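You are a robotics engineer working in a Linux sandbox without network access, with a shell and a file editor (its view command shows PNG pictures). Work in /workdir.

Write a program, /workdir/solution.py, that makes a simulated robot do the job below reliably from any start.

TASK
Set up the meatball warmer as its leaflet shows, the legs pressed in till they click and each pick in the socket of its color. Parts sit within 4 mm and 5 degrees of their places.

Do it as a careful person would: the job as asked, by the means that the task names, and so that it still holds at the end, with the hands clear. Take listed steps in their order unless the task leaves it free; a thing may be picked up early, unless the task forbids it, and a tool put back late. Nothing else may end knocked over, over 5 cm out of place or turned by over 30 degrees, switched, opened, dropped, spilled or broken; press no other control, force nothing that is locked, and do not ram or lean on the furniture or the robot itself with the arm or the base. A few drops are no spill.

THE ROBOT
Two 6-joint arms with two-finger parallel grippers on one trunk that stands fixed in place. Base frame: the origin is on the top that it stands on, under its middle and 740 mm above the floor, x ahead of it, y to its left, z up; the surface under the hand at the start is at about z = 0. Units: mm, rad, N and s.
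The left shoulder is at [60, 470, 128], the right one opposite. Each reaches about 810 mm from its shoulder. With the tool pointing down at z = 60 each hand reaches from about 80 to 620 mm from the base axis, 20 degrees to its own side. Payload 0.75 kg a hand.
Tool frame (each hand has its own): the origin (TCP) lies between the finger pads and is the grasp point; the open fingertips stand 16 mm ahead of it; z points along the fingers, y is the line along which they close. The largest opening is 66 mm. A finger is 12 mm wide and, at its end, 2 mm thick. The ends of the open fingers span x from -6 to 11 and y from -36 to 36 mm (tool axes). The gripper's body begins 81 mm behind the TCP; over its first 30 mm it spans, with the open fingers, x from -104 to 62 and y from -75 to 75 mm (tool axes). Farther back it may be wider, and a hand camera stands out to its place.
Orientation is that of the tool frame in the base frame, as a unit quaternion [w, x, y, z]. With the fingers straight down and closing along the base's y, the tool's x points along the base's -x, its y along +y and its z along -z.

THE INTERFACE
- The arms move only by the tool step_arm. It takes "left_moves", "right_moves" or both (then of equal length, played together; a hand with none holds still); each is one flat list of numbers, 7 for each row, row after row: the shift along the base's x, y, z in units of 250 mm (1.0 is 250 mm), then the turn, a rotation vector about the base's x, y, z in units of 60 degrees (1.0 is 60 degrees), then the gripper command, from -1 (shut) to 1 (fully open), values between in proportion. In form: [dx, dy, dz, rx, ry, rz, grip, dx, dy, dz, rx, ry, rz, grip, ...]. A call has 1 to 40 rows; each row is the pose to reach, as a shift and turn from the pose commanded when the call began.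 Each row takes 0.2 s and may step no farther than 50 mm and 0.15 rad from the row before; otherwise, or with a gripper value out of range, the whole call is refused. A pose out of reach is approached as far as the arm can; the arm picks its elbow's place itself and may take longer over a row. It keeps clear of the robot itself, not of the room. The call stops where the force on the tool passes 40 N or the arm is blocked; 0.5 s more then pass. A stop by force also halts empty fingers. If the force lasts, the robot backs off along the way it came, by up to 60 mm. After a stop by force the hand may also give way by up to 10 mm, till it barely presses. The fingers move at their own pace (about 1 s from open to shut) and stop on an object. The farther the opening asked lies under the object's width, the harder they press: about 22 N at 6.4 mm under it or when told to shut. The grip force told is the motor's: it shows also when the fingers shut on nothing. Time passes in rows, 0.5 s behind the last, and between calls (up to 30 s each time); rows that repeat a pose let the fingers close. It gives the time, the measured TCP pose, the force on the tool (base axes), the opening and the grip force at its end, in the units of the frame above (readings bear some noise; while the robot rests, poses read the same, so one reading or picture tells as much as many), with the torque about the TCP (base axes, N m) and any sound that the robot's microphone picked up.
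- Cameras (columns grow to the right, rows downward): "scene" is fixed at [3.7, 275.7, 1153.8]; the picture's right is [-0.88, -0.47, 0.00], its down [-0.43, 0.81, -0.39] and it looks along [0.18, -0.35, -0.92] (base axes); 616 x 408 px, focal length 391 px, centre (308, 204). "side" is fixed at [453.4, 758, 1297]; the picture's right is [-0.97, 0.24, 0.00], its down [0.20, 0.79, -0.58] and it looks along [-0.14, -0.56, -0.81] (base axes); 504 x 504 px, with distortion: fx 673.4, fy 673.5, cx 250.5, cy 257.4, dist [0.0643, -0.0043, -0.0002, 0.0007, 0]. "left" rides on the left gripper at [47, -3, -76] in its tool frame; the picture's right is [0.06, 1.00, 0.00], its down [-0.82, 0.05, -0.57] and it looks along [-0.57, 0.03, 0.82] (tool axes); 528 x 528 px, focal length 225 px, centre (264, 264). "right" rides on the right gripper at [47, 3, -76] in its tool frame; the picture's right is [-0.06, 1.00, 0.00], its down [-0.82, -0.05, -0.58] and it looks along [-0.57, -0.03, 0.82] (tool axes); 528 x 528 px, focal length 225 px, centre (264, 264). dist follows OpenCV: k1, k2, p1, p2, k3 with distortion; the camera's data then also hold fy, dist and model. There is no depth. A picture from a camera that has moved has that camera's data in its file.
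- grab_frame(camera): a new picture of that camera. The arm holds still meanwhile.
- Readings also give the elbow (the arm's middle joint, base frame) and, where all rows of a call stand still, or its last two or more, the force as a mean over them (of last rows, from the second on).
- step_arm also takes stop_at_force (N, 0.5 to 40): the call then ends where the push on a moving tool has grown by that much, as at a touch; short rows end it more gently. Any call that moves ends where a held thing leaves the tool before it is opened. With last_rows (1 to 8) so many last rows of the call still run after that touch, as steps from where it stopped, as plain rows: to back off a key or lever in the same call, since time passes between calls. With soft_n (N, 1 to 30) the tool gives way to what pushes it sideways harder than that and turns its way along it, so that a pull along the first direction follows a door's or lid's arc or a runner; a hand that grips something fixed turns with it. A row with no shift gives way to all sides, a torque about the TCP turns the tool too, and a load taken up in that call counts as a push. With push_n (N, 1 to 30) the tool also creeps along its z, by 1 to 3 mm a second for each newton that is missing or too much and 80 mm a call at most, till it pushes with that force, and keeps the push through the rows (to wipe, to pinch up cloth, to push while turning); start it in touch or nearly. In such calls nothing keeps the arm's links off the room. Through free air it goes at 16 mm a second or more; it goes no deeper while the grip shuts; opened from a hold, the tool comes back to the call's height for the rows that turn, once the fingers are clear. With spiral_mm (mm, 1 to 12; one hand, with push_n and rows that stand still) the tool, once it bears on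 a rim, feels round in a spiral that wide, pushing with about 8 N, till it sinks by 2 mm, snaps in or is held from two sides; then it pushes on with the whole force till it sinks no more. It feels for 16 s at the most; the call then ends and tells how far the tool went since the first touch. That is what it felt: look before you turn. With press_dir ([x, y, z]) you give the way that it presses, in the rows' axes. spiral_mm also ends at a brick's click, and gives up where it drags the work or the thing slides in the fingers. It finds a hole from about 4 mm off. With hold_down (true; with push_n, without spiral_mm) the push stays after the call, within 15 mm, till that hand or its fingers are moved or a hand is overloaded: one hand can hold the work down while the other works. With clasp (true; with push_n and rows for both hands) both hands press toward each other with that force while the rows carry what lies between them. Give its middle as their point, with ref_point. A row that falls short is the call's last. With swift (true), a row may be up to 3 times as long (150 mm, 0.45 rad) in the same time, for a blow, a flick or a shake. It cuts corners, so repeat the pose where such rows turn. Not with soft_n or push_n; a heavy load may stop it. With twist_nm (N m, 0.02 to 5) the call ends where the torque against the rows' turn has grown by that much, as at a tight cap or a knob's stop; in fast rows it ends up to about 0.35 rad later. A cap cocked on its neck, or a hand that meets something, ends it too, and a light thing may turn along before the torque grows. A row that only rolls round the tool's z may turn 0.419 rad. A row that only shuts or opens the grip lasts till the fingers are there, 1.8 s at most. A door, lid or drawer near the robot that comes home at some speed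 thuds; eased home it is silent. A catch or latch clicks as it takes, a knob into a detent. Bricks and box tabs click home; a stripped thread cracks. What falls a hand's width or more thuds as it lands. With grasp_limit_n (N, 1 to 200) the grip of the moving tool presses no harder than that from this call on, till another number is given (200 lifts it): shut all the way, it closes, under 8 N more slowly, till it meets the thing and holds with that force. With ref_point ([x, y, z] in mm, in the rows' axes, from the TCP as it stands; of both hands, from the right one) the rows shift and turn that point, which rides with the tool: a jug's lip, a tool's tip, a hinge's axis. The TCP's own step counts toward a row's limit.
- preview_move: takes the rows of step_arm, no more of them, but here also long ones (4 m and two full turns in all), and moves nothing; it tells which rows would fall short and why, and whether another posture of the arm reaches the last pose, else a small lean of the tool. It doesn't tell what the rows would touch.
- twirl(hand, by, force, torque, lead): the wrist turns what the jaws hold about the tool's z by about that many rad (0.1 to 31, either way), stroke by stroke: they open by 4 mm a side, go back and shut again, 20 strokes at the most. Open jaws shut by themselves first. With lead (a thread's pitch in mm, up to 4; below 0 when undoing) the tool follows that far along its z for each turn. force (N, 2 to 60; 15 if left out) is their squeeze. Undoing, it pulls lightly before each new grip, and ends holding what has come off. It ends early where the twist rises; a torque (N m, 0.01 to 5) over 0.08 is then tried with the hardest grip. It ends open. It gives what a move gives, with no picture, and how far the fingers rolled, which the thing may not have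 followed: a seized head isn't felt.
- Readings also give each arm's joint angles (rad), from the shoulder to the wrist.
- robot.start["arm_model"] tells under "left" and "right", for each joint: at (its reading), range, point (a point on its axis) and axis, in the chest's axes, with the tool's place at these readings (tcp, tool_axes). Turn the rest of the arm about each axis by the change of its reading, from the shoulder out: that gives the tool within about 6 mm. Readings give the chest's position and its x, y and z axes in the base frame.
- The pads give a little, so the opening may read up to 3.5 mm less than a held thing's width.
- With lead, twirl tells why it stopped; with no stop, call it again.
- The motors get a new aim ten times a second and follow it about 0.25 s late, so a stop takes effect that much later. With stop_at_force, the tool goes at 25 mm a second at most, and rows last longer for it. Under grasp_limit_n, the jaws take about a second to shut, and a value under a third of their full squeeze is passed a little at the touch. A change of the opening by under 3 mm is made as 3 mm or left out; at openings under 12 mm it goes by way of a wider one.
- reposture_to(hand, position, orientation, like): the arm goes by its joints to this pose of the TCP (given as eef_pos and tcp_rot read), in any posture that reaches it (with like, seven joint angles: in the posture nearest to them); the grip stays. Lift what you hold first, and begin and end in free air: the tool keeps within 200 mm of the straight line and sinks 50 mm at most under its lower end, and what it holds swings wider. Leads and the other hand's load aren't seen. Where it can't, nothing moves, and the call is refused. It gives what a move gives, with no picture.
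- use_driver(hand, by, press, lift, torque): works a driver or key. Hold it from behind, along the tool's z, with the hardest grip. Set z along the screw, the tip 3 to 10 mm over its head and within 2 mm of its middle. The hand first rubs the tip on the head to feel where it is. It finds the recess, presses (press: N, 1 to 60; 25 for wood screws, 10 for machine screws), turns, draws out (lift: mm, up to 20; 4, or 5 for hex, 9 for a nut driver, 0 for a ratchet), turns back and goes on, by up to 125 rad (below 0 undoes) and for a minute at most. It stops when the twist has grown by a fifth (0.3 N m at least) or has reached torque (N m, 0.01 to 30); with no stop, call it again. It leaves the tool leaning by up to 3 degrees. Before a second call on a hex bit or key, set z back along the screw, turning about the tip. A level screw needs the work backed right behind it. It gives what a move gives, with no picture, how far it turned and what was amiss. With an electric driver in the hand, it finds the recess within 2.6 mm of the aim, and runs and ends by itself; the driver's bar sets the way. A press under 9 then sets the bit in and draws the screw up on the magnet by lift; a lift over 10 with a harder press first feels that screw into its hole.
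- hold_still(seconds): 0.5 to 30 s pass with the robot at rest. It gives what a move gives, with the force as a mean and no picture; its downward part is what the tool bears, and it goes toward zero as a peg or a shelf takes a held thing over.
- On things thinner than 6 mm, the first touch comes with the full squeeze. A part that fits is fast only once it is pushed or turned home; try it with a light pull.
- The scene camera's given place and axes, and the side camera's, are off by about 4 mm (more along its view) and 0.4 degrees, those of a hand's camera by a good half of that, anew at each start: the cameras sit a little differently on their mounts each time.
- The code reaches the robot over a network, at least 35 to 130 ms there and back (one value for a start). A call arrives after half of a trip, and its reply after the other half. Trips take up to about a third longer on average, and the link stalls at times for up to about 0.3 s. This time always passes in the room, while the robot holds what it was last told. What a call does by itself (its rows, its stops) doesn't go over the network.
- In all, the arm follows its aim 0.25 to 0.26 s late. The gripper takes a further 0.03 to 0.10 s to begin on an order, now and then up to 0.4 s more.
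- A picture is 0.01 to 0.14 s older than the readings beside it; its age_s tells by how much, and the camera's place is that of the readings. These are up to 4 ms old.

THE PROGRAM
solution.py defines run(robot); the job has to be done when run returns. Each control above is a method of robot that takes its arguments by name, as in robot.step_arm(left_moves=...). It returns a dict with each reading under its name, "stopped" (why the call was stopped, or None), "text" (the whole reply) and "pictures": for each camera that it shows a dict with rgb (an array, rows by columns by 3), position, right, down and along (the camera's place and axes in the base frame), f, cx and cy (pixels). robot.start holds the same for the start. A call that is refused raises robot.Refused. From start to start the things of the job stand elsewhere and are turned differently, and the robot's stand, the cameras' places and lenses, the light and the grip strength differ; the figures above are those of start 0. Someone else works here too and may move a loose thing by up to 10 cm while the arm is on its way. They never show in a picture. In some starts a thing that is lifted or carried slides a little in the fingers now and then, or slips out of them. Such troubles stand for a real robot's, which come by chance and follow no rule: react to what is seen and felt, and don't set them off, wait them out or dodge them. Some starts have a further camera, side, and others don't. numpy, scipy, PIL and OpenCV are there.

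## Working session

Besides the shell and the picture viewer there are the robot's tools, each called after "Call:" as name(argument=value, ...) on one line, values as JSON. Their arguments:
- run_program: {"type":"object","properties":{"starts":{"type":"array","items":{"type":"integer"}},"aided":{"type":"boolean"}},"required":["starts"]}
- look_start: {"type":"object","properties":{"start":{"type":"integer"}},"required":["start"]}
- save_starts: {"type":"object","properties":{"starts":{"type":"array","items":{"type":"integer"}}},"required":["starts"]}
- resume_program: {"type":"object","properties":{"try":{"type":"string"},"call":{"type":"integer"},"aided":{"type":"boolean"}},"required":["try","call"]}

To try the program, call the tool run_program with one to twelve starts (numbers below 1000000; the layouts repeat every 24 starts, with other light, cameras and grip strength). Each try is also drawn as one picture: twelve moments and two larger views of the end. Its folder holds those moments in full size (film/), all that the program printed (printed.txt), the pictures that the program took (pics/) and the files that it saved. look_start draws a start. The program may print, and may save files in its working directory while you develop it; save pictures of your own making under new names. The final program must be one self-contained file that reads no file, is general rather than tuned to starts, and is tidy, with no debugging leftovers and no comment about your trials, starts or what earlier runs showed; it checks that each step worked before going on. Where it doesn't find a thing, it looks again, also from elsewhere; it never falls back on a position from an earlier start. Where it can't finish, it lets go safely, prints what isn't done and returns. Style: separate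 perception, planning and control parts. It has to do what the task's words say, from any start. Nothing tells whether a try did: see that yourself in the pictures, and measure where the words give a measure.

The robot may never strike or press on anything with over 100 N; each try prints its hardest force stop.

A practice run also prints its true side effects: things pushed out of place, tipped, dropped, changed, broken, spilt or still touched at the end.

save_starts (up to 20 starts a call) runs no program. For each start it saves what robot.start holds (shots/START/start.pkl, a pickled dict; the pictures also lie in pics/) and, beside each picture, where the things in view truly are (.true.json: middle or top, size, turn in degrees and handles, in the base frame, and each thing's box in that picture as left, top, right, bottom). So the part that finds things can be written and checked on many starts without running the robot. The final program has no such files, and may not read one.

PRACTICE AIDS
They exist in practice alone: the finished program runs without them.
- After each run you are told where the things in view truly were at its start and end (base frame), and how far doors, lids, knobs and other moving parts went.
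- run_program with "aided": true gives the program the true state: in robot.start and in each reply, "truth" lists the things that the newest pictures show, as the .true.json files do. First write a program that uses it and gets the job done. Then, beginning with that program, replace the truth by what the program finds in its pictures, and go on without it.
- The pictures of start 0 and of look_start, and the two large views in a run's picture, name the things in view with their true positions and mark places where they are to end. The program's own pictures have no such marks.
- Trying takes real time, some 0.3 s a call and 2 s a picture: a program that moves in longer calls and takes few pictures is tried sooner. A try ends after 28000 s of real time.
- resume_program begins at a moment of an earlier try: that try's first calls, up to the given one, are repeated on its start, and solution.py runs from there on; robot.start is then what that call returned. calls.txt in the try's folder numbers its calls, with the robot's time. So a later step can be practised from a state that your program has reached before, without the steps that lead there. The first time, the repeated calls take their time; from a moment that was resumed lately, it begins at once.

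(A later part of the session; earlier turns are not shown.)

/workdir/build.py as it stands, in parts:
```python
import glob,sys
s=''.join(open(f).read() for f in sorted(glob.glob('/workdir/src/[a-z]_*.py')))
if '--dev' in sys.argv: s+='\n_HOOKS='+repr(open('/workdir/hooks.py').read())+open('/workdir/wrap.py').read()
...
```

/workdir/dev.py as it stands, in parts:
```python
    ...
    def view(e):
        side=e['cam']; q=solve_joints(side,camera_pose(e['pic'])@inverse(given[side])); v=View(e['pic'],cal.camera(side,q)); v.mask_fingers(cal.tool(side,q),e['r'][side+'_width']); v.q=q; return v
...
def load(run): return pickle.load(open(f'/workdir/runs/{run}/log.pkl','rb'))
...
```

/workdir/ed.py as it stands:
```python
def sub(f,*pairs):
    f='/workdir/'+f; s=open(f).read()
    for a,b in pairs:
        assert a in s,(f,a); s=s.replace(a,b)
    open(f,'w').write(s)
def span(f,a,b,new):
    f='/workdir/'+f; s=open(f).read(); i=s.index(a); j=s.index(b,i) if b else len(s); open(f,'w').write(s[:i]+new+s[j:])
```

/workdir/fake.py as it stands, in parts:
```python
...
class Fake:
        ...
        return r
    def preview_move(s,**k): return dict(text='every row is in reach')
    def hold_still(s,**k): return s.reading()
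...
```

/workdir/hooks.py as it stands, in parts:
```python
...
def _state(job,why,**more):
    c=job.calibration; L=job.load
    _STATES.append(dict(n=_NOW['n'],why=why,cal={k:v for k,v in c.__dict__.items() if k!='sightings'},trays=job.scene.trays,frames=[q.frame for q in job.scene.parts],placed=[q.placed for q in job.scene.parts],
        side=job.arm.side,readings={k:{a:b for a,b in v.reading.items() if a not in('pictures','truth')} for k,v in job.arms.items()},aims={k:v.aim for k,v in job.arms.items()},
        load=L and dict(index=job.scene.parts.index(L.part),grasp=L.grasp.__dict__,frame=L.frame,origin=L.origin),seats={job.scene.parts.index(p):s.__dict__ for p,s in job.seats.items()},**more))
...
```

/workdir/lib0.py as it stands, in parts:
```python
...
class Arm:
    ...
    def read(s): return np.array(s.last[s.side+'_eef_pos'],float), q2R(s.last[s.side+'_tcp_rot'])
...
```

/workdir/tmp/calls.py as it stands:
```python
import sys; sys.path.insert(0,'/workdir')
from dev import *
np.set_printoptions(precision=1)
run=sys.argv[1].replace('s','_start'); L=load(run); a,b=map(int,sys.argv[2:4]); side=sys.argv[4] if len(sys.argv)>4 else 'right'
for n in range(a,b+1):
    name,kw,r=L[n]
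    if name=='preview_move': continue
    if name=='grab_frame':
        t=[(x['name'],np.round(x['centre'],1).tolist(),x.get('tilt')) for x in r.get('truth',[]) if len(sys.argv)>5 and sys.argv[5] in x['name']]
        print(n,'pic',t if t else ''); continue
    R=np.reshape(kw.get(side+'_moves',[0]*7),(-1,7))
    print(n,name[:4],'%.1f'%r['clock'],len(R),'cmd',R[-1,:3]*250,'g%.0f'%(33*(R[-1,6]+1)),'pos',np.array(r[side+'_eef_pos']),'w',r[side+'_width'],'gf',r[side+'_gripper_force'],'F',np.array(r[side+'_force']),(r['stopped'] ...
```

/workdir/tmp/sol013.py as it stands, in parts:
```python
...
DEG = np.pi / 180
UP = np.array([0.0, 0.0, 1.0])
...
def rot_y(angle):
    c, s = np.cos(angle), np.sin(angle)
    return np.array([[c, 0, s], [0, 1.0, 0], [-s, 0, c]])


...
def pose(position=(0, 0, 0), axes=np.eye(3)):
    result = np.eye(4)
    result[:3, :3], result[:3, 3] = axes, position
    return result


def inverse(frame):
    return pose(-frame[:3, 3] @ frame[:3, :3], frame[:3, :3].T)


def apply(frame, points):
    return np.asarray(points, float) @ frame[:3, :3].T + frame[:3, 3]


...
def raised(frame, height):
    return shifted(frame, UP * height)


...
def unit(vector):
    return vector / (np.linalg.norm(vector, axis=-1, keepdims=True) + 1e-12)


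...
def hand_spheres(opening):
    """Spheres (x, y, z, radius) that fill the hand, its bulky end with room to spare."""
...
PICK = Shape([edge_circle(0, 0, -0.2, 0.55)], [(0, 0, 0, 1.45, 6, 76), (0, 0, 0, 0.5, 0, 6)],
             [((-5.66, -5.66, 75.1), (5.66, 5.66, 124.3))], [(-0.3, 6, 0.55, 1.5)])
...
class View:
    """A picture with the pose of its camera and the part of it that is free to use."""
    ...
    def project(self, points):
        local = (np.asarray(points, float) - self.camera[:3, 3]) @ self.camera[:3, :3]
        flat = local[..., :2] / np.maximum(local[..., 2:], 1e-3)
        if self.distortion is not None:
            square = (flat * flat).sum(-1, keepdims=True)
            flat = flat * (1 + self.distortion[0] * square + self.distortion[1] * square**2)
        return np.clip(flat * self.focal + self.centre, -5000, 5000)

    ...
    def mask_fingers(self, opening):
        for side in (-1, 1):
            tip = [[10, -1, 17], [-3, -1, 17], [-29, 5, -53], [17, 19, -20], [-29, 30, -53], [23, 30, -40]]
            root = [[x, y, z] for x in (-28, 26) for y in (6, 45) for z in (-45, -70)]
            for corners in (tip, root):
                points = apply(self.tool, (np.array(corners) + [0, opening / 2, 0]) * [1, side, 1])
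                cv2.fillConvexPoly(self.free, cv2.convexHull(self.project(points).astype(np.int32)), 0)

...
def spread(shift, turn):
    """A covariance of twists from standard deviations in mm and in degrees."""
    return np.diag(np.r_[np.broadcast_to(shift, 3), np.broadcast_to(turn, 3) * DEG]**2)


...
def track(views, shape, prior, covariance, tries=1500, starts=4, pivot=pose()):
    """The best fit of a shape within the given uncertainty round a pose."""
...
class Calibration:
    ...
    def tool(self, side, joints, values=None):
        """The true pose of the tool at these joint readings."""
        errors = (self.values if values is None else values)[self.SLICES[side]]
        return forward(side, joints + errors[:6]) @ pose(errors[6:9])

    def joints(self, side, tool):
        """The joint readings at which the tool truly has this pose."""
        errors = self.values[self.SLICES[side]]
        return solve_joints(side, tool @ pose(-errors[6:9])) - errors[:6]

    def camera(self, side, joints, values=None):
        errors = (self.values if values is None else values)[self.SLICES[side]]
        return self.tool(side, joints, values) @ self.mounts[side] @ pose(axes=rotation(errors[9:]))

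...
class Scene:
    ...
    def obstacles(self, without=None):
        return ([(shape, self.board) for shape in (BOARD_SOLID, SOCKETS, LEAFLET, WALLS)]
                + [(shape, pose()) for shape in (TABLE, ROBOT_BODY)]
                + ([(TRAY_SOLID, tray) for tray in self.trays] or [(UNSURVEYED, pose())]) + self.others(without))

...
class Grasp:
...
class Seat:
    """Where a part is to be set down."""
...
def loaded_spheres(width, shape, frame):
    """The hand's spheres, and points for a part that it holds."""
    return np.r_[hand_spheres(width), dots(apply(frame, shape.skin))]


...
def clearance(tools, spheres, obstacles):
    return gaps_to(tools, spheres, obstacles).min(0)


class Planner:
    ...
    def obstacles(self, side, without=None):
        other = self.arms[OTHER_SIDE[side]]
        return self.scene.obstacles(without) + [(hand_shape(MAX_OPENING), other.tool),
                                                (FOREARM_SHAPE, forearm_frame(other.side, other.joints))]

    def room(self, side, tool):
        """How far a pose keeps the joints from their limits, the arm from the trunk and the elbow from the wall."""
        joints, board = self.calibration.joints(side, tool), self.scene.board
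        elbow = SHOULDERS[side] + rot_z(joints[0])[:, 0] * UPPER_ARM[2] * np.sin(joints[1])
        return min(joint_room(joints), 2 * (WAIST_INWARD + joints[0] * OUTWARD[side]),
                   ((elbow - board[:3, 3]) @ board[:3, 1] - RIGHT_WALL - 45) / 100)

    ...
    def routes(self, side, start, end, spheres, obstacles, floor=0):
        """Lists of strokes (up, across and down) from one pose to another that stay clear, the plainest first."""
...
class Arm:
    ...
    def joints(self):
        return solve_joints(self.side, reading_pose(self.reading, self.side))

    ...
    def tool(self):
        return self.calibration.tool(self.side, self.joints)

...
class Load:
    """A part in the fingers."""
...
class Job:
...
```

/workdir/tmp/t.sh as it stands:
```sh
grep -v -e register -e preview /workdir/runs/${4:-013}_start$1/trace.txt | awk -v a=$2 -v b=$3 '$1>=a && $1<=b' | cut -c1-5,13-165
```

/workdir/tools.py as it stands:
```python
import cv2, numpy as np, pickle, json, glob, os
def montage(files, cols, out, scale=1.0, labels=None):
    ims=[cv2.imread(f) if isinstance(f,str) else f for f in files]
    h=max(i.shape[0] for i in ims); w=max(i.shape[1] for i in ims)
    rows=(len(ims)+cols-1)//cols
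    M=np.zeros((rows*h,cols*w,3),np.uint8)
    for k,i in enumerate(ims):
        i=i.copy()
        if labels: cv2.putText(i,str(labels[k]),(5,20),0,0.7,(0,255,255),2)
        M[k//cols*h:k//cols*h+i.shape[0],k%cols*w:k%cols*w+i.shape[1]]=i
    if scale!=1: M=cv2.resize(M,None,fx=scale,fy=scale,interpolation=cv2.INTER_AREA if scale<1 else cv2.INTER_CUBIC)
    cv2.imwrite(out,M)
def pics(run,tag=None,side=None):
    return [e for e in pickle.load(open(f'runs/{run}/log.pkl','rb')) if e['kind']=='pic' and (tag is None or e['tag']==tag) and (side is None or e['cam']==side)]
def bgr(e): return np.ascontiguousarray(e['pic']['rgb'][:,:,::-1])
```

```bash
cd /workdir && cat > tmp/tip2.py <<'E'
import sys; sys.path.insert(0,'/workdir')
from dev import *
PADS=pose([3,0,10])
def mk(c):
    e=c['d']['views'][0]; v=View(dict(c['pic'],rgb=cv2.imdecode(c['pic']['rgb'],1)),e['camera']); v.tool=e['tool']; v.grey=e['grey']; v.mask_fingers(e['opening']); return v
def shaft_end(view,frame,K,A,B,W):
    heights=np.arange(45,-30,-0.5)
    points=apply(frame,np.outer(heights,UP))
    axis=view.project(points)
    normal=unit(axis[-1]-axis[0])[::-1]*[1,-1]
    half=1.45*view.focal[0]/apply(inverse(view.camera),points)[:,2:]
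    def tone(off):
        g=(axis+off*normal).astype(np.float32)[None]
        return cv2.remap(view.tone,g[...,0],g[...,1],cv2.INTER_LINEAR,borderMode=cv2.BORDER_REPLICATE)[0]
    E=[]
    for lat in np.arange(-3,3.1,.5):
        o=lat*(75-heights[:,None])/75
        l,r=tone(o-half-1.),tone(o+half+1.)
        inner=np.array([tone(o+k*half) for k in (-.4,0,.4)])
        e=np.sqrt(np.maximum(((inner-l)*(inner-r)).sum(2),0)).max(0)
        E.append(e**2/(e**2+K))
    E=np.array(E); e=E[E[:,:90].mean(1).argmax()]
    c=np.r_[0,np.cumsum(e)]; i=np.arange(A,len(e)-B)
    s=(c[i]-c[i-A])/A-W*(c[i+B]-c[i])/B
    b=s.argmax(); far=np.abs(i-i[b])>8
    return heights[i[b]],s[b],s[far].max()
C=pickle.load(open('/workdir/tmp/tipc.pkl','rb')); V=[mk(c) for c in C]
for P in eval(sys.argv[1]):
  out=[]; print(P,end=': ')
  for c,v in zip(C,V):
    if (c['run'][9:],c['d']['n']) in (('18',875),('18',1427),('18',1483),('5',806),('5',841),('18',1441)): continue
    b=shaft_end(v,v.tool@c['ref'],*P); out.append(b)
    if abs(b[0]+1.5)>4: print(c['run'][9:],c['d']['n'],b[0],'%.2f %.2f'%b[1:],end=' | ')
  out=np.array(out); print(); print(np.percentile(out[:,0],[5,25,50,75,95]),np.percentile(out[:,1],[0,5,25,50]),np.percentile(out[:,1]-out[:,2],[0,5,25,50]))
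E
OMP_NUM_THREADS=1 python3 tmp/tip2.py "[(.2,30,8,1),(.4,30,8,1),(.2,50,6,.7),(.4,50,6,.7),(.1,50,8,.5),(.8,50,8,.7)]"; cat tmp/a.txt tmp/b.txt
```

```text
(0.2, 30, 8, 1): 12 716 -7.5 0.75 0.73 | 12 720 30.0 0.74 0.64 | 12 799 -6.5 0.77 0.27 | 12 847 -14.0 0.55 0.47 | 12 931 -13.5 0.78 0.70 | 19 611 29.5 0.78 0.56 | 18 921 -6.0 0.83 0.58 | 18 925 -13.5 0.89 0.73 | 18 1147 -14.0 0.65 0.49 | 18 1394 -6.0 0.88 0.62 | 18 1450 -20.0 0.60 0.55 | 13 973 -7.0 0.70 0.40 | 13 1076 -6.0 0.75 0.46 | 5 844 -24.5 0.83 0.61 | 20 1083 -6.5 0.88 0.56 | 
[-13.2   -4.5   -3.    -2.    -0.53] [0.38 0.66 0.8  0.87] [0.02 0.09 0.23 0.26]
(0.4, 30, 8, 1): 12 720 30.0 0.69 0.68 | 12 799 -6.0 0.77 0.40 | 12 931 -13.5 0.83 0.63 | 16 585 29.0 0.39 0.28 | 19 611 29.5 0.71 0.50 | 18 642 28.5 0.64 0.57 | 18 921 -6.0 0.82 0.55 | 18 925 -13.5 0.91 0.69 | 18 1147 -14.0 0.56 0.56 | 18 1394 -6.0 0.82 0.57 | 18 1450 -11.0 0.63 0.51 | 13 973 -7.0 0.73 0.38 | 5 844 -24.5 0.76 0.65 | 20 1083 -6.5 0.87 0.57 | 
[-6.97 -4.   -3.   -1.5   0.47] [0.39 0.64 0.78 0.86] [0.   0.09 0.22 0.27]
(0.2, 50, 6, 0.7): 12 795 -7.0 0.86 0.67 | 12 799 -6.0 0.83 0.63 | 12 847 -14.0 0.72 0.70 | 12 931 -21.0 0.79 0.78 | 19 611 20.0 0.49 0.33 | 18 921 -6.5 0.88 0.74 | 18 925 -14.0 0.91 0.81 | 18 1147 -14.0 0.77 0.72 | 18 1394 -6.5 0.90 0.74 | 18 1450 -20.0 0.74 0.73 | 13 973 -7.5 0.82 0.61 | 13 1076 -6.0 0.82 0.61 | 5 844 -6.0 0.80 0.76 | 20 1083 -8.0 0.91 0.67 | 20 1194 -6.0 0.84 0.75 | 
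[-7.97 -4.5  -3.   -2.   -1.  ] [0.48 0.76 0.84 0.9 ] [0.01 0.04 0.13 0.17]
(0.4, 50, 6, 0.7): 12 799 -6.0 0.83 0.63 | 12 931 -13.5 0.76 0.73 | 19 611 20.0 0.45 0.33 | 18 921 -6.0 0.88 0.72 | 18 925 -14.0 0.84 0.76 | 18 1394 -6.0 0.86 0.71 | 18 1450 -11.0 0.77 0.71 | 13 973 -7.5 0.81 0.56 | 13 1076 -6.0 0.78 0.64 | 5 844 -6.0 0.80 0.68 | 20 1083 -6.5 0.91 0.73 | 
[-6.   -4.38 -3.   -2.   -0.53] [0.35 0.71 0.83 0.88] [0.01 0.06 0.13 0.16]
(0.1, 50, 8, 0.5): 12 716 -7.5 0.86 0.81 | 12 795 -7.5 0.88 0.78 | 12 799 -6.5 0.85 0.56 | 12 847 -14.0 0.80 0.70 | 12 931 -21.0 0.84 0.80 | 19 611 20.0 0.53 0.40 | 18 921 -6.0 0.90 0.78 | 18 925 -13.5 0.89 0.84 | 18 1147 -14.0 0.83 0.69 | 18 1394 -6.5 0.94 0.77 | 18 1450 -20.0 0.80 0.71 | 13 973 -7.0 0.80 0.63 | 13 1076 -6.0 0.87 0.66 | 5 844 -24.5 0.81 0.76 | 20 1083 -6.5 0.92 0.72 | 20 1742 -7.5 0.85 0.70 | 
[-13.2  -4.5  -3.   -2.   -1. ] [0.53 0.8  0.87 0.92] [0.03 0.05 0.13 0.16]
(0.8, 50, 8, 0.7): 12 799 -6.0 0.77 0.56 | 12 931 -13.5 0.70 0.66 | 16 585 20.0 0.63 0.43 | 16 881 -13.0 0.58 0.56 | 19 611 20.0 0.38 0.27 | 19 839 -16.5 0.68 0.67 | 18 925 -13.5 0.75 0.71 | 18 1450 -11.0 0.72 0.59 | 13 973 -7.0 0.75 0.45 | 20 1083 -6.0 0.90 0.74 | 
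[-6.95 -4.   -3.   -1.5   0.  ] [0.36 0.63 0.76 0.83] [0.01 0.06 0.13 0.16]
```

```bash
cd /workdir && cat > tmp/tip3.py <<'E'
import sys; sys.path.insert(0,'/workdir')
sys.argv=['','[]']; exec(open('/workdir/tmp/tip2.py').read())
np.set_printoptions(precision=1)
print([t for t in C[1]['truth'] if 'green' in t['name']])
R=[]
for c,v in zip(C,V):
    f=v.tool@c['ref']
    if f[2,2]<.95: continue
    t=[t for t in c['truth'] if t['name']==c['d']['part']]
    if not t: continue
    t=t[0]; cen=apply(f,[0,0,62.3]); away=unit((cen-v.camera[:3,3])*[1,1,0]); side=np.cross(UP,away); e=np.array(t['centre'])-cen
    b=shaft_end(v,f,.4,50,6,.7)
    R.append([c['run'][9:],c['d']['n'],e@away,e@side,e[2],t['tilt'],f[:3,2]@away/DEG,f[:3,2]@side/DEG,b[0]])
for r in R: print(r[0],r[1],np.array(r[2:]),end=' | ')
E
OMP_NUM_THREADS=1 python3 tmp/tip3.py;  cat tmp/a.txt tmp/b.txt
```

```text
[{'name': 'green pick', 'centre': [388.0, 64.0, 125.0], 'size': [12.0, 12.0, 125.0], 'yaw': 89.0, 'tilt': 1, 'foot_top_z': [63.0, 188.0]}]
12 598 [ 2.4 -0.8 -2.   1.  -0.2  0.5 -4.5] | 12 720 [ 1.6 -0.9 -0.8  2.   1.1 -0.2 -4. ] | 12 799 [ 0.6 -0.6 -1.9  1.   1.1  0.1 -6. ] | 12 847 [-2.3 -2.3 -0.3 12.  11.7 -0.1 -3. ] | 12 931 [ -2.3   1.2  -2.6   3.    2.7  -0.7 -13.5] | 12 1065 [-2.9  0.9 -0.2  0.   0.2 -0.3 -4. ] | 12 1129 [-2.   0.5 -1.1  1.  -0.8 -0.1 -2.5] | 16 585 [ 0.3 -2.3 -0.5  1.   0.2  0.4 -1. ] | 16 666 [-0.8 -2.1 -1.1  2.   1.   0.3 -4. ] | 16 761 [-0.  -2.4 -0.9  1.  -0.2  0.1 -2. ] | 16 881 [ 0.7  2.2  0.   3.   3.1 -0.2 -2.5] | 16 1102 [ 0.7  2.5  0.  15.  14.2 -0.1 -2.5] | 16 1171 [ 0.   1.6  0.3  0.  -0.5 -0.2 -2.5] | 19 611 [-2.2  4.8 -1.7  2.   1.7  0.4 20. ] | 19 719 [-3.4  5.3 -2.3  1.  -0.8  0.3 -5.5] | 19 795 [-2.3  5.6 -1.8  1.   1.  -0.6 -4. ] | 19 839 [ 2.7 -5.9 -1.1  2.   1.7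 -0.2 -5. ] | 19 901 [ 2.8 -6.1 -1.6 11.  10.8 -0.5 -3. ] | 19 1001 [ 3.1 -5.9 -0.9  1.  -0.3  0.4 -2.5] | 18 642 [ 0.8 -5.9 -0.8  2.   0.9  0.5 -5. ] | 18 766 [ 1.6 -6.5 -0.9  1.   0.1  0.6 -4. ] | 18 842 [ 1.  -7.  -1.1  1.   0.4 -0.5 -4.5] | 18 875 [ 1.4 -6.3 -0.5  4.  -3.8  0.6 12.5] | 18 878 [ 2.5 -6.7 -0.3  1.   0.2 -0.6 -1.5] | 18 925 [ -3.1   6.5  -2.    3.    2.1   0.5 -14. ] | 18 1147 [-3.4  5.9 -1.7  0.  -0.7  0.1 -5.5] | 18 1394 [-4.1  6.2 -2.   1.  -0.9 -0.2 -6. ] | 18 1427 [-0.3  7.  -0.7  3.  -3.7 -0.4  8. ] | 18 1430 [ 0.3  6.9 -1.   4.  -4.7  0.1 -1.5] | 18 1441 [-1.1  6.7 -1.3  7.   3.6 -0.4 -9.5] | 18 1450 [ -2.8   6.9  -0.6   1.   -5.5   0.2 -11. ] | 18 1483 [ 0.1  6.  -0.5  4.  -3.8  1.6  2. ] | 18 1486 [ 0.3  6.6 -0.8  4.  -5.4 -0.3 -2. ] | 18 1517 [-1.3  7.1 -0.8  7.   4.5 -1.5 -4.5] | 18 1520 [-1.3  6.8 -0.4  2.  -3.9  0.3 -4.5] | 13 808 [-1.  -0.3  0.7  2.   0.6  0.8  0.5] | 13 885 [-0.   0.2  1.   1.   0.8  0.  -1.5] | 13 965 [ 0.1  0.1 -0.   1.   1.   0.1 -3. ] | 13 973 [-1.4  0.3  0.3  3.  -0.6  0.3 -7.5] | 13 1017 [ 1.2 -2.3  1.2  1.   0.2  0.2 -0.5] | 13 1076 [ 0.9 -2.2  1.5  1.   0.4 -0.3 -6. ] | 13 1122 [-0.7 -1.6  0.   0.  -0.3 -0.3 -2.5] | 5 620 [-0.4  1.1 -0.1  0.   0.1 -0.  -1.5] | 5 700 [-0.   1.3 -2.2  2.   1.2  0.2 -3.5] | 5 806 [-0.9  1.9 -0.1  3.   3.1 -1.5  6. ] | 5 809 [-1.5  1.3 -0.7  4.  -3.2 -0.4 -3. ] | 5 841 [-0.6  0.7  0.1  3.  -3.9 -0.5  6. ] | 5 844 [-0.6  0.5 -0.5  1.  -0.5 -0.4 -6. ] | 5 889 [ 1.  -2.5 -1.5  1.   0.7 -0.3 -4. ] | 5 1191 [ 0.7 -2.7 -0.2  0.  -0.1 -0.3 -3. ] | 5 1499 [ 0.7 -2.4 -0.6  2.  -2.3  0.3 -3.5] | 20 950 [ 2.6 -9.6 -0.1  1.   0.4 -0.  -2.5] | 20 1032 [ 3.7 -8.9  0.7  2.   0.7 -0.1 -2. ] | 20 1150 [ 3.7 -9.6 -0.2  1.  -0.1  0.4 -2. ] | 20 1194 [-2.3  9.9 -1.6  1.   1.3  0.  -3. ] | 20 1742 [-3.7  8.9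 -1.   1.   0.7 -0.3 -5.5] | 20 1785 [-3.7  9.  -1.5  0.  -0.  -0.2 -3. ] | 013_start12 [(675, 'travel: the left arm')]
```

```bash
cd /workdir && cat > tmp/tip4.py <<'E'
import sys; sys.path.insert(0,'/workdir')
A=sys.argv[1]; sys.argv=['','[]']; exec(open('/workdir/tmp/tip2.py').read())
def tones(v,px): 
    px=px.astype(np.float32); return cv2.remap(v.tone,px[...,0],px[...,1],cv2.INTER_CUBIC,borderMode=cv2.BORDER_REPLICATE)
def tip_score(view,frame,K,W,O):
    points=apply(frame,np.outer(np.arange(22,-5.6,-0.5),UP))
    aside=unit(np.cross(frame[:3,2],points[0]-view.camera[:3,3]))
    left,*inner,right=tones(view,view.project(points+np.multiply.outer([-O,-0.6,0,0.6,O],aside)[:,None]))
    ridge=np.maximum(((inner-left)*(inner-right)).sum(-1),0).max(0)
    ridge=ridge/(ridge+K)
    return ridge[:-6].mean()-W*ridge[-6:].mean()
angles=np.arange(-25,25.1,.5)
def run(P):
  K,W,O,pen=P; res={0:[],-8:[],8:[],15:[],-15:[]}
  for c,v in zip(C,V):
    if c['run'][9:]=='18' and (c['d']['n'] in(875,878) or c['d']['n']>1400) or c['run'][9:]=='5' and 800<c['d']['n']<850: continue
    for off in res:
        key=(id(c),off)
        if key not in F:
            f=v.tool@PADS@pose(axes=rot_y(off*DEG))@inverse(PADS)@c['ref']
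            F[key]=track([v],PICK,f,spread([0.7,0.4,0.7],[0.8,1.2,0.8]),tries=300,starts=2,pivot=inverse(f)@v.tool@PADS).frame
        f=F[key]; pads=v.tool@PADS
        fr=[pads@pose(axes=rot_y(a*DEG))@inverse(pads)@f for a in angles]
        s=np.array([tip_score(v,g,K,W,O) for g in fr])-pen*angles**2/(angles**2+4**2)
        g=fr[s.argmax()]; ref=v.tool@c['ref']; e=(g[:3,3]-ref[:3,3])@np.cross(ref[:3,2],v.tool[:3,1]); res[off].append(e)
        if off==0 and abs(e)>3.5: print(c['run'][9:],c['d']['n'],'%.1f'%e,end=' | ')
  print(P,np.percentile(res[0],[0,10,50,90,100]),{k:int((np.abs(r)>4).sum()) for k,r in res.items()},len(res[0]))
F={}
for P in eval(A): run(P)
E
OMP_NUM_THREADS=1 python3 tmp/tip4.py "[(.4,.7,2.1,.2),(.4,.7,2.4,.2),(.25,.7,2.4,.2),(.4,.7,2.4,.12),(.4,.5,2.4,.15)]";  cat tmp/a.txt tmp/b.txt
```

```text
12 598 -20.6 | 12 931 6.5 | 16 585 -35.8 | 16 877 -5.3 | 19 835 -8.6 | 19 997 -17.3 | 18 925 6.8 | 13 808 -23.4 | 13 973 4.3 | 5 620 20.7 | 5 1187 4.0 | 5 1495 5.5 | (0.4, 0.7, 2.1, 0.2) [-35.85  -1.     0.03   2.49  20.71] {0: 12, -8: 36, 8: 26, 15: 27, -15: 42} 94
12 931 6.5 | 16 585 -21.0 | 18 925 6.8 | 13 808 -23.4 | 20 1742 4.1 | (0.4, 0.7, 2.4, 0.2) [-23.37  -1.05  -0.04   1.48   6.79] {0: 5, -8: 23, 8: 22, 15: 25, -15: 35} 94
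12 931 6.5 | 16 585 -21.0 | 18 925 6.8 | 13 808 -23.4 | 13 1017 6.0 | 20 1742 4.1 | (0.25, 0.7, 2.4, 0.2) [-23.37  -0.94  -0.01   1.92   6.79] {0: 6, -8: 25, 8: 21, 15: 26, -15: 38} 94
12 931 6.5 | 16 585 -21.0 | 18 925 6.8 | 13 808 -23.4 | 13 1017 6.0 | 20 1742 4.1 | (0.4, 0.7, 2.4, 0.12) [-23.37  -1.05  -0.03   1.58   6.79] {0: 6, -8: 22, 8: 19, 15: 25, -15: 30} 94
12 931 6.5 | 16 585 -21.0 | 18 925 6.8 | 13 808 -23.4 | 20 1742 4.1 | (0.4, 0.5, 2.4, 0.15) [-23.37  -1.17  -0.06   1.42   6.79] {0: 5, -8: 21, 8: 19, 15: 23, -15: 32} 94
013_start12 [(675, 'travel: the left arm')]
013_start13 [(551, 'travel: the left arm'), (733, 'travel: the left arm'), (772, 'travel: the left arm'), (773, 'travel: the left arm'), (773, 'travel: the left arm'), (773, 'travel: the left arm'), (773, 'travel: the left arm'), (773, 'travel: the left arm'), (773, 'travel: the left arm')]
```

```bash
cd /workdir && cat > tmp/tip4.py <<'E'
import sys; sys.path.insert(0,'/workdir')
A=sys.argv[1]; sys.argv=['','[]']; exec(open('/workdir/tmp/tip2.py').read())
def tones(v,px): 
    px=px.astype(np.float32); return cv2.remap(v.tone,px[...,0],px[...,1],cv2.INTER_LINEAR,borderMode=cv2.BORDER_REPLICATE)
def end(view,frame,K,W,O,pen,N,M):
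    heights=np.arange(60,-45,-0.5)
    points=apply(frame,np.outer(heights,UP))
    aside=unit(np.cross(frame[:3,2],points[0]-view.camera[:3,3]))
    def ridge(lat):
        left,*inner,right=tones(view,view.project(points+(np.array([-O,-0.6,0,0.6,O])[:,None]+lat*(90-heights)/90)[...,None]*aside))
        r=np.maximum(((inner-left)*(inner-right)).sum(-1),0).max(0)
        return r/(r+K)
    r=max(map(ridge,np.arange(-2.5,2.6,.25)),key=lambda r:r[:120].sum())
    s=np.convolve(r,np.r_[np.full(M,-W/M),np.full(N,1/N)],'valid'); h=heights[N:len(s)+N]+2.5
    s=s-pen*h**2/(h**2+6**2)
    return h[s.argmax()]
def run(P):
  res={0:[],-8:[],8:[],15:[],-15:[]}
  for c,v in zip(C,V):
    if c['run'][9:]=='18' and (c['d']['n'] in(875,878) or c['d']['n']>1400) or c['run'][9:]=='5' and 800<c['d']['n']<850: continue
    for off in res:
        key=(id(c),off)
        if key not in F:
            f=v.tool@PADS@pose(axes=rot_y(off*DEG))@inverse(PADS)@c['ref']
            F[key]=track([v],PICK,f,spread([0.7,0.4,0.7],[0.8,1.2,0.8]),tries=300,starts=2,pivot=inverse(f)@v.tool@PADS).frame
        f=F[key]; pads=v.tool@PADS
        px=v.project(apply(f,[0,0,end(v,f,*P)]))
        g=min((pads@pose(axes=rot_y(a*DEG))@inverse(pads)@f for a in np.arange(-30,30,.25)),key=lambda g:np.linalg.norm(v.project(g[:3,3])-px))
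        ref=v.tool@c['ref']; e=(g[:3,3]-ref[:3,3])@np.cross(ref[:3,2],v.tool[:3,1]); res[off].append(e)
        if off==0 and abs(e)>3.5: print(c['run'][9:],c['d']['n'],'%.1f'%e,end=' | ')
  print(P,np.percentile(res[0],[0,10,50,90,100]),{k:int((np.abs(r)>4).sum()) for k,r in res.items()},len(res[0]))
F={}
for P in eval(A): run(P)
E
OMP_NUM_THREADS=1 python3 tmp/tip4.py "[(.4,.7,2.1,.2,50,6),(.4,.7,2.5,.2,50,6),(.25,.7,2.5,.2,50,6),(.4,.7,2.5,.2,40,5),(.4,.5,2.5,.15,40,4),(.3,.6,2.8,.15,30,5)]";  cat tmp/a.txt tmp/b.txt | cut -c1-200
```

```text
12 931 7.4 | 18 925 7.6 | 13 973 3.9 | 20 950 -17.9 | (0.4, 0.7, 2.1, 0.2, 50, 6) [-17.92  -0.85   0.12   1.6    7.59] {0: 3, -8: 19, 8: 17, 15: 22, -15: 74} 94
12 847 7.2 | 12 931 11.8 | 18 925 7.6 | 13 973 4.6 | (0.4, 0.7, 2.5, 0.2, 50, 6) [-2.2  -0.83  0.17  1.64 11.81] {0: 4, -8: 26, 8: 20, 15: 23, -15: 69} 94
12 847 7.2 | 12 931 11.8 | 18 925 7.6 | 13 973 3.9 | 13 1017 12.7 | (0.25, 0.7, 2.5, 0.2, 50, 6) [-2.2  -0.64  0.28  1.85 12.68] {0: 4, -8: 22, 8: 21, 15: 28, -15: 69} 94
12 847 7.2 | 12 931 7.0 | 18 925 7.6 | 13 973 4.6 | (0.4, 0.7, 2.5, 0.2, 40, 5) [-2.2  -0.75  0.14  1.62  7.59] {0: 4, -8: 25, 8: 22, 15: 24, -15: 70} 94
12 931 7.4 | 18 925 7.6 | 13 885 -39.2 | 13 973 4.6 | (0.4, 0.5, 2.5, 0.15, 40, 4) [-39.19  -0.91   0.14   1.59   7.59] {0: 4, -8: 26, 8: 19, 15: 22, -15: 70} 94
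12 847 7.2 | 12 931 7.0 | 18 925 7.2 | 13 973 4.6 | 13 1017 12.7 | (0.3, 0.6, 2.8, 0.15, 30, 5) [-2.2  -0.85  0.13  1.64 12.68] {0: 5, -8: 21, 8: 25, 15: 27, -15: 69} 94
013_start12 [(675, 'travel: the left arm')]
013_start13 [(551, 'travel: the left arm'), (733, 'travel: the left arm'), (772, 'travel: the left arm'), (773, 'travel: the left arm'), (773, 'travel: the left arm'), (773, 'travel: the left arm'), (
```

```bash
cd /workdir && python3 - <<'E'
from ed import *
sub('tmp/tip4.py',("F[key]=track([v],PICK,f,spread([0.7,0.4,0.7],[0.8,1.2,0.8]),tries=300,starts=2,pivot=inverse(f)@v.tool@PADS).frame","F[key]=f"),
("    for off in res:","    if ((v.tool@c['ref'])[2,2]>.9)!=SECOND: continue\n    for off in res:"),("for P in eval(A): run(P)","for SECOND in (False,True):\n  for P in eval(A): run(P)"),("np.arange(60,-45,-0.5)","np.arange(60,-60,-0.5)"))
E
OMP_NUM_THREADS=1 python3 tmp/tip4.py "[(.4,.7,2.1,.2,50,6),(.4,.7,2.3,.1,40,10),(.25,.7,2.5,.2,50,6)]";  cat tmp/a.txt tmp/b.txt | cut -c1-200
```

```text
(0.4, 0.7, 2.1, 0.2, 50, 6) [-1.61 -0.8   0.39  1.59  3.19] {0: 0, -8: 10, 8: 0, 15: 0, -15: 28} 51
18 1390 4.0 | (0.4, 0.7, 2.3, 0.1, 40, 10) [-2.01 -0.8   0.4   1.99  3.97] {0: 0, -8: 11, 8: 0, 15: 0, -15: 19} 51
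12 716 4.7 | 18 1390 4.0 | (0.25, 0.7, 2.5, 0.2, 50, 6) [-2.01 -0.79  0.79  2.39  4.72] {0: 1, -8: 8, 8: 2, 15: 1, -15: 22} 51
12 931 8.4 | 19 611 -31.5 | 18 925 8.7 | 13 973 3.9 | 20 950 -3.5 | (0.4, 0.7, 2.1, 0.2, 50, 6) [-31.53  -1.04   0.41   2.79   8.72] {0: 3, -8: 12, 8: 23, 15: 24, -15: 26} 43
12 720 -35.0 | 12 847 8.8 | 12 931 13.5 | 16 881 13.1 | 18 925 12.7 | 18 1147 6.7 | 20 950 35.6 | 20 1032 -41.2 | (0.4, 0.7, 2.3, 0.1, 40, 10) [-41.17  -1.11   0.4    8.37  35.62] {0: 8, -8: 10, 8: 20, 15: 22, -15: 20} 43
12 847 8.8 | 12 931 13.5 | 18 925 8.3 | 13 973 3.9 | (0.25, 0.7, 2.5, 0.2, 50, 6) [-1.59 -0.4   0.79  3.13 13.51] {0: 3, -8: 11, 8: 24, 15: 25, -15: 22} 43
013_start12 [(675, 'travel: the left arm')]
013_start13 [(551, 'travel: the left arm'), (733, 'travel: the left arm'), (772, 'travel: the left arm'), (773, 'travel: the left arm'), (773, 'travel: the left arm'), (773, 'travel: the left arm'), (
```

```bash
cd /workdir && cat tmp/a.txt tmp/b.txt | cut -c1-300; for s in 12 13 15 16 18 19 20 5; do n=$(grep "GRABBED pot ring" runs/013_start$s/trace.txt | head -1 | awk '{print $1}'); [ -n "$n" ] && { echo -n "$s: "; python3 tmp/calls.py 013s$s $n $((n+6)) left | grep step | awk '{for(i=1;i<=NF;i++) if($i=="w") printf "%s/%s ",$(i+1),$(i+3)}'; grep -A8 "GRABBED pot ring" runs/013_start$s/trace.txt | grep " load" | head -2 | cut -c18-60 | paste - -; }; done
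```

```text
013_start12 [(675, 'travel: the left arm')]
013_start13 [(551, 'travel: the left arm'), (733, 'travel: the left arm'), (772, 'travel: the left arm'), (773, 'travel: the left arm'), (773, 'travel: the left arm'), (773, 'travel: the left arm'), (773, 'travel: the left arm'), (773, 'travel: the left arm'), (773, 'travel: the left arm')]
12: 17.0/25.0 16.9/24.7 16.9/25.1 16.9/24.9 oad [-0.5  0.6 -1.2 -0.1 -0.1 -1.2] width 1	oad [-0.6  0.6 -1.2 -0.1 -0.  -1.2] width 1
13: 17.9/32.7 17.9/33.1 17.9/33.0 oad [ 0.2  0.4 -1.   0.1  0.7 -0. ] width 1	oad [ 0.7  0.7  0.3 -0.6 -0.1 -2.5] width 1
16: 16.5/27.4 16.5/27.4 16.5/27.6 16.5/27.1 oad [ 0.4  0.1 -0.5 -0.6  0.1 -2.8] width 1	oad [ 0.6 -0.  -1.  -1.  -0.3 -2.8] width 1
18: 16.4/33.0 16.4/33.0 16.4/32.5 16.4/33.5 oad [-1.8  0.7 -0.7  0.2 -0.2  3.6] width 1	oad [-1.8  0.7 -1.   0.  -0.6  3.6] width 1
19: 17.2/29.6 17.2/29.6 16.9/29.9 16.9/30.2 oad [-1.3 -0.  -1.4 -0.2 -0.5 -0.9] width 1	oad [-1.2  0.1 -1.3 -0.5 -0.4 -1.4] width 1
20: 16.4/32.7 16.4/32.7 0.0/26.2 0.0/25.6 0.0/25.5 oad [ 1.3  0.2  0.4  2.9 -0.4  2.9] width 1	oad [ 2.1  0.2 -0.6  3.9 -0.8  2.5] width 1
5: 16.7/25.2 16.7/25.0 16.7/24.9 16.7/24.8 oad [ 0.2 -0.3 -0.3 -0.1 -0.2 -2.1] width 1	oad [ 0.2 -0.2 -0.2 -0.  -0.1 -2.3] width 1
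```

```bash
cd /workdir && bash tmp/t.sh 20 455 520 | grep -v measure | cut -c1-140; python3 tmp/calls.py 013s20 464 472 left ring | cut -c1-190;  python3 tmp/calls.py 013s20 494 504 left ring| cut -c1-190
```

```text
 458       colour 0.89
 458 LOCATED pot ring left [-120.9  427.5    7.9] tilt [-2.   8.6] yaw 36.85
 458   plan left 2.93 grasp 22 to [344.4 -48.   84.8] [0. 0. 1.] q [-0.6 -0.3  2.6  0.1  0.7 -1.4]
 465     home_in 3 [ 0.3 -0.2  2.1] [ 0.1 -0.  -0.1]
 468   GRABBED pot ring width 16.40 in hand [-0.3 -0.1 -0.3 -0.1  0.   0.9]
 470     load [ 1.3  0.2  0.4  2.9 -0.4  2.9] width 16.40 q [-0.6 -0.3  2.6  0.1  0.8 -1.4]
 476   RECOVERED 4
 483   SEARCH pot ring 2 (array([229.9, 386.4,   9.6]), array([-0. ,  0.1,  1. ]))
 489       colour 0.89
 489 LOCATED pot ring left [-120.1  429.4    7.9] tilt [-1.4  8.5] yaw 35.53
 489   plan left 3.08 grasp 23 to [344.4 -48.   84.8] [0. 0. 1.] q [-0.8 -0.3  2.6  0.4  0.7 -1.8]
 496     home_in 3 [ 0.3 -0.5  2.6] [0.2 0.1 0. ]
 499   GRABBED pot ring width 16.40 in hand [ 0.8 -0.  -0.6  0.2  0.2  1.2]
 501     load [ 2.1  0.2 -0.6  3.9 -0.8  2.5] width 16.40 q [-0.8 -0.3  2.6  0.4  0.8 -1.8]
 505     load [ 2.1  0.2 -0.6  3.9 -0.8  2.5] width 16.80 q [-1.   0.5  1.2 -0.3  1.3  1. ]
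 510   RECOVERED 4
 517   SEARCH pot ring 2 None
464 step 637.6 2 cmd [ 0.  -0.2 -3.9] g30 pos [246.7 343.8  45.4] w 30.1 gf 0.0 F [0.7 1.1 2.2] 
465 step 638.4 1 cmd [-0.1  0.2 -1.7] g30 pos [246.8 343.3  43.4] w 30.1 gf 0.0 F [ 2.  -1.8  3. ] 
466 step 639.4 2 cmd [ 0.2 -0.7 -6.6] g30 pos [246.6 343.   37.5] w 30.1 gf 0.1 F [ 1.8 -1.1  4.5] 
467 step 640.3 1 cmd [ 0.5 -0.2 -2.9] g30 pos [246.8 342.7  34.8] w 30.1 gf 0.2 F [1.7 0.6 3.7] 
468 step 641.3 1 cmd [0. 0. 0.] g0 pos [246.4 343.4  33.9] w 16.4 gf 32.7 F [ 0.2 -0.4  5.7] 
469 step 643.1 6 cmd [ 2.5 -2.3 25. ] g0 pos [245.8 344.5  51.7] w 16.4 gf 32.7 F [ 0.7 -0.8 -9.7] 
470 pic [('pot ring', [216.0, 371.0, 30.0], 11)]
472 step 645.8 26 cmd [  17.6 -169.9   66.1] g0 pos [244.5 343.3 113.3] w 0.0 gf 26.2 F [ 2.2 -1.6  0.9] stopped in row 6 (left hand): the held thing left the tool; 
494 step 686.9 4 cmd [  1.4  -0.3 -12.7] g30 pos [245.  344.9  49.4] w 30.1 gf 0.1 F [ 0.2 -1.   4.9] 
495 step 687.9 2 cmd [ 0.3  0.5 -3.9] g30 pos [245.5 346.3  45.4] w 30.1 gf 0.0 F [ 0.2 -0.7  3.9] 
496 step 688.7 1 cmd [ 0.  -0.4 -1.5] g30 pos [245.9 345.   44.1] w 30.1 gf 0.1 F [ 1.3 -1.6  3. ] 
497 step 689.9 3 cmd [ 0.  -0.7 -6.9] g30 pos [245.9 344.6  37.9] w 30.1 gf 0.0 F [ 0.3 -1.7  5. ] 
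498 step 690.7 1 cmd [ 0.4  0.1 -3. ] g30 pos [246.8 345.4  34.7] w 30.1 gf 0.1 F [ 0.5 -1.5  5.2] 
499 step 691.7 1 cmd [0. 0. 0.] g0 pos [247.1 345.6  34.4] w 16.4 gf 33.0 F [-0.2 -1.9  6.1] 
500 step 693.5 6 cmd [ 2.5 -3.3 25.1] g0 pos [246.  346.1  52.5] w 16.4 gf 32.9 F [ 1.1  0.  -9.5] 
501 pic [('pot ring', [217.0, 372.0, 30.0], 11)]
503 step 699.7 25 cmd [  18.7 -164.6   65.2] g0 pos [265.2 184.1 117.1] w 16.8 gf 32.9 F [-4.6  6.1 -2.1] 
504 step 705.3 25 cmd [  23.6 -200.    10. ] g0 pos [290.2  -9.5 122.2] w 16.8 gf 32.6 F [-15.   29.7   0.7] 
```

```bash
cd /workdir && cat > st.py <<'E'
"""states saved at troubles -> a Job of the current code"""
import glob,pickle,sys,time
exec(''.join(open(f).read() for f in sorted(glob.glob('/workdir/src/[a-z]_*.py'))))
np.set_printoptions(suppress=True,linewidth=200,precision=2)
def states(run): return pickle.load(open(f'/workdir/runs/{run.replace("s","_start")}/states.pkl','rb'))
class Rob:
    class Refused(Exception): pass
    start=pickle.load(open('/workdir/shots/0/start.pkl','rb'))
    def preview_move(s,**k): return dict(text='every row is in reach')
def job(S):
    j=Job(Rob()); j.calibration.__dict__.update(S['cal']); j.scene.trays=S['trays']
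    for p,f,d in zip(j.scene.parts,S['frames'],S['placed']): p.frame,p.placed=f,d
    for k,a in j.arms.items(): a.reading=S['readings'][k]; a.aim=S['aims'][k]
    j.arm=j.arms[S['side']]; L=S['load']
    if L: j.grasp=Grasp(**L['grasp']); j.load=Load(j.scene.parts[L['index']],j.grasp,L['frame'],L['origin'])
    j.seats={j.scene.parts[i]:Seat(**s) for i,s in S['seats'].items()}
    return j
E
cat > tmp/nw.py <<'E'
import sys; sys.path.insert(0,'/workdir')
from st import *
for a in sys.argv[1:]:
    run,k=a.split(':'); S=states(run)[int(k)]; j=job(S); arm=j.arm; P=j.planner; L=j.load
    sp=loaded_spheres(arm.width,L.part.kind.shape,L.frame) if L else hand_spheres(arm.width); ob=P.obstacles(arm.side)
    print(a,S['n'],S['why'],L and str(L.part),'q',arm.joints,'room %.2f'%P.room(arm.side,arm.tool),'gap',clearance([arm.tool],sp,ob),arm.tool[:3,3],'ends',len(S['ends']))
    for e in S['ends'][:3]:
        t=time.time(); R=list(islice(P.routes(arm.side,arm.tool,e,sp,ob),4))
        print('   q',j.calibration.joints(arm.side,e),'room %.2f'%P.room(arm.side,e),'gap',clearance([e],sp,ob),e[:3,3],'routes',len(R),'%.1fs'%(time.time()-t),[round(P.room(arm.side,raised(arm.tool,h)),2) for h in (0,30,60,100,150)],[round(P.room(arm.side,raised(e,h)),2) for h in (0,30,60,100,150)])
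E
OMP_NUM_THREADS=1 python3 tmp/nw.py 013s12:0 013s13:0 013s13:1 013s13:2 013s13:3 013s13:4; cat tmp/a.txt tmp/b.txt | cut -c1-100
```

```text
013s12:0 675 travel: the left arm finds no way yellow pick q [-1.24  0.74  1.3  -0.8   0.56 -2.13] room 0.14 gap [7.29] [ 182.09 -153.74   27.75] ends 2
   q [-0.71  0.12  1.84 -0.94  0.8   1.32] room 0.55 gap [16.76] [335.03  74.44 166.6 ] routes 0 2.5s [np.float64(0.14), np.float64(0.14), np.float64(0.14), np.float64(0.14), np.float64(0.14)] [np.float64(0.55), np.float64(0.62), np.float64(0.69), np.float64(0.78), np.float64(0.89)]
   q [-1.25  0.26  1.65  0.82  1.13 -1.66] room 0.13 gap [16.76] [327.57  66.85 166.6 ] routes 0 2.0s [np.float64(0.14), np.float64(0.14), np.float64(0.14), np.float64(0.14), np.float64(0.14)] [np.float64(0.13), np.float64(0.13), np.float64(0.13), np.float64(0.13), np.float64(0.13)]
013s13:0 551 travel: the left arm finds no way pot ring q [-1.06 -0.11  2.36 -0.16  0.96  2.27] room 0.51 gap [17.3] [163.65 243.02  43.05] ends 1
   q [-1.06  0.62  0.98  0.08  1.47 -1.09] room 0.50 gap [17.58] [335.21   0.45 127.09] routes 4 0.2s [np.float64(0.51), np.float64(0.51), np.float64(0.51), np.float64(0.51), np.float64(0.51)] [np.float64(0.5), np.float64(0.43), np.float64(0.29), np.float64(-0.03), np.float64(-0.25)]
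013s13:1 733 travel: the left arm finds no way green pick q [-1.3   0.91  0.78 -0.25  1.16  0.51] room 0.04 gap [17.74] [ 178.39 -153.01   36.9 ] ends 1
   q [-0.52  0.28  1.9  -1.67  0.96 -1.03] room 0.71 gap [16.76] [389.7   77.66 157.29] routes 4 1.1s [np.float64(0.04), np.float64(0.04), np.float64(0.04), np.float64(-0.15), np.float64(-0.25)] [np.float64(0.71), np.float64(0.71), np.float64(0.72), np.float64(0.74), np.float64(0.78)]
013s13:2 772 travel: the left arm finds no way green pick q [-1.25  0.71  1.29 -0.67  0.61  0.9 ] room 0.14 gap [9.35] [ 178.73 -148.71   34.91] ends 1
   q [-0.59  0.23  1.72 -1.07  0.88 -1.62] room 0.63 gap [16.76] [389.84  77.56 163.93] routes 0 2.6s [np.float64(0.14), np.float64(0.14), np.float64(0.14), np.float64(0.14), np.float64(0.14)] [np.float64(0.63), np.float64(0.68), np.float64(0.74), np.float64(0.83), np.float64(0.87)]
013s13:3 773 travel: the left arm finds no way green pick q [-1.24  0.71  1.28 -0.67  0.61  0.9 ] room 0.14 gap [9.31] [ 179.22 -149.43   36.67] ends 1
   q [-1.25  0.7   1.27 -0.65  0.63  0.88] room 0.14 gap [11.71] [ 178.97 -150.19   46.79] routes 0 1.8s [np.float64(0.14), np.float64(0.14), np.float64(0.14), np.float64(0.14), np.float64(0.14)] [np.float64(0.14), np.float64(0.14), np.float64(0.14), np.float64(0.14), np.float64(0.14)]
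013s13:4 773 travel: the left arm finds no way green pick q [-1.24  0.71  1.28 -0.67  0.61  0.9 ] room 0.14 gap [9.31] [ 179.22 -149.43   36.67] ends 1
   q [-0.25  0.33  1.93 -0.92  1.06  2.07] room 0.81 gap [16.09] [397.66 238.63  45.02] routes 0 3.3s [np.float64(0.14), np.float64(0.14), np.float64(0.14), np.float64(0.14), np.float64(0.14)] [np.float64(0.81), np.float64(0.87), np.float64(0.92), np.float64(0.83), np.float64(0.71)]
013_start12 [(675, 'travel: the left arm')]
013_start13 [(551, 'travel: the left arm'), (733, 'travel: the left arm'), (772, 'travel: the left a
```

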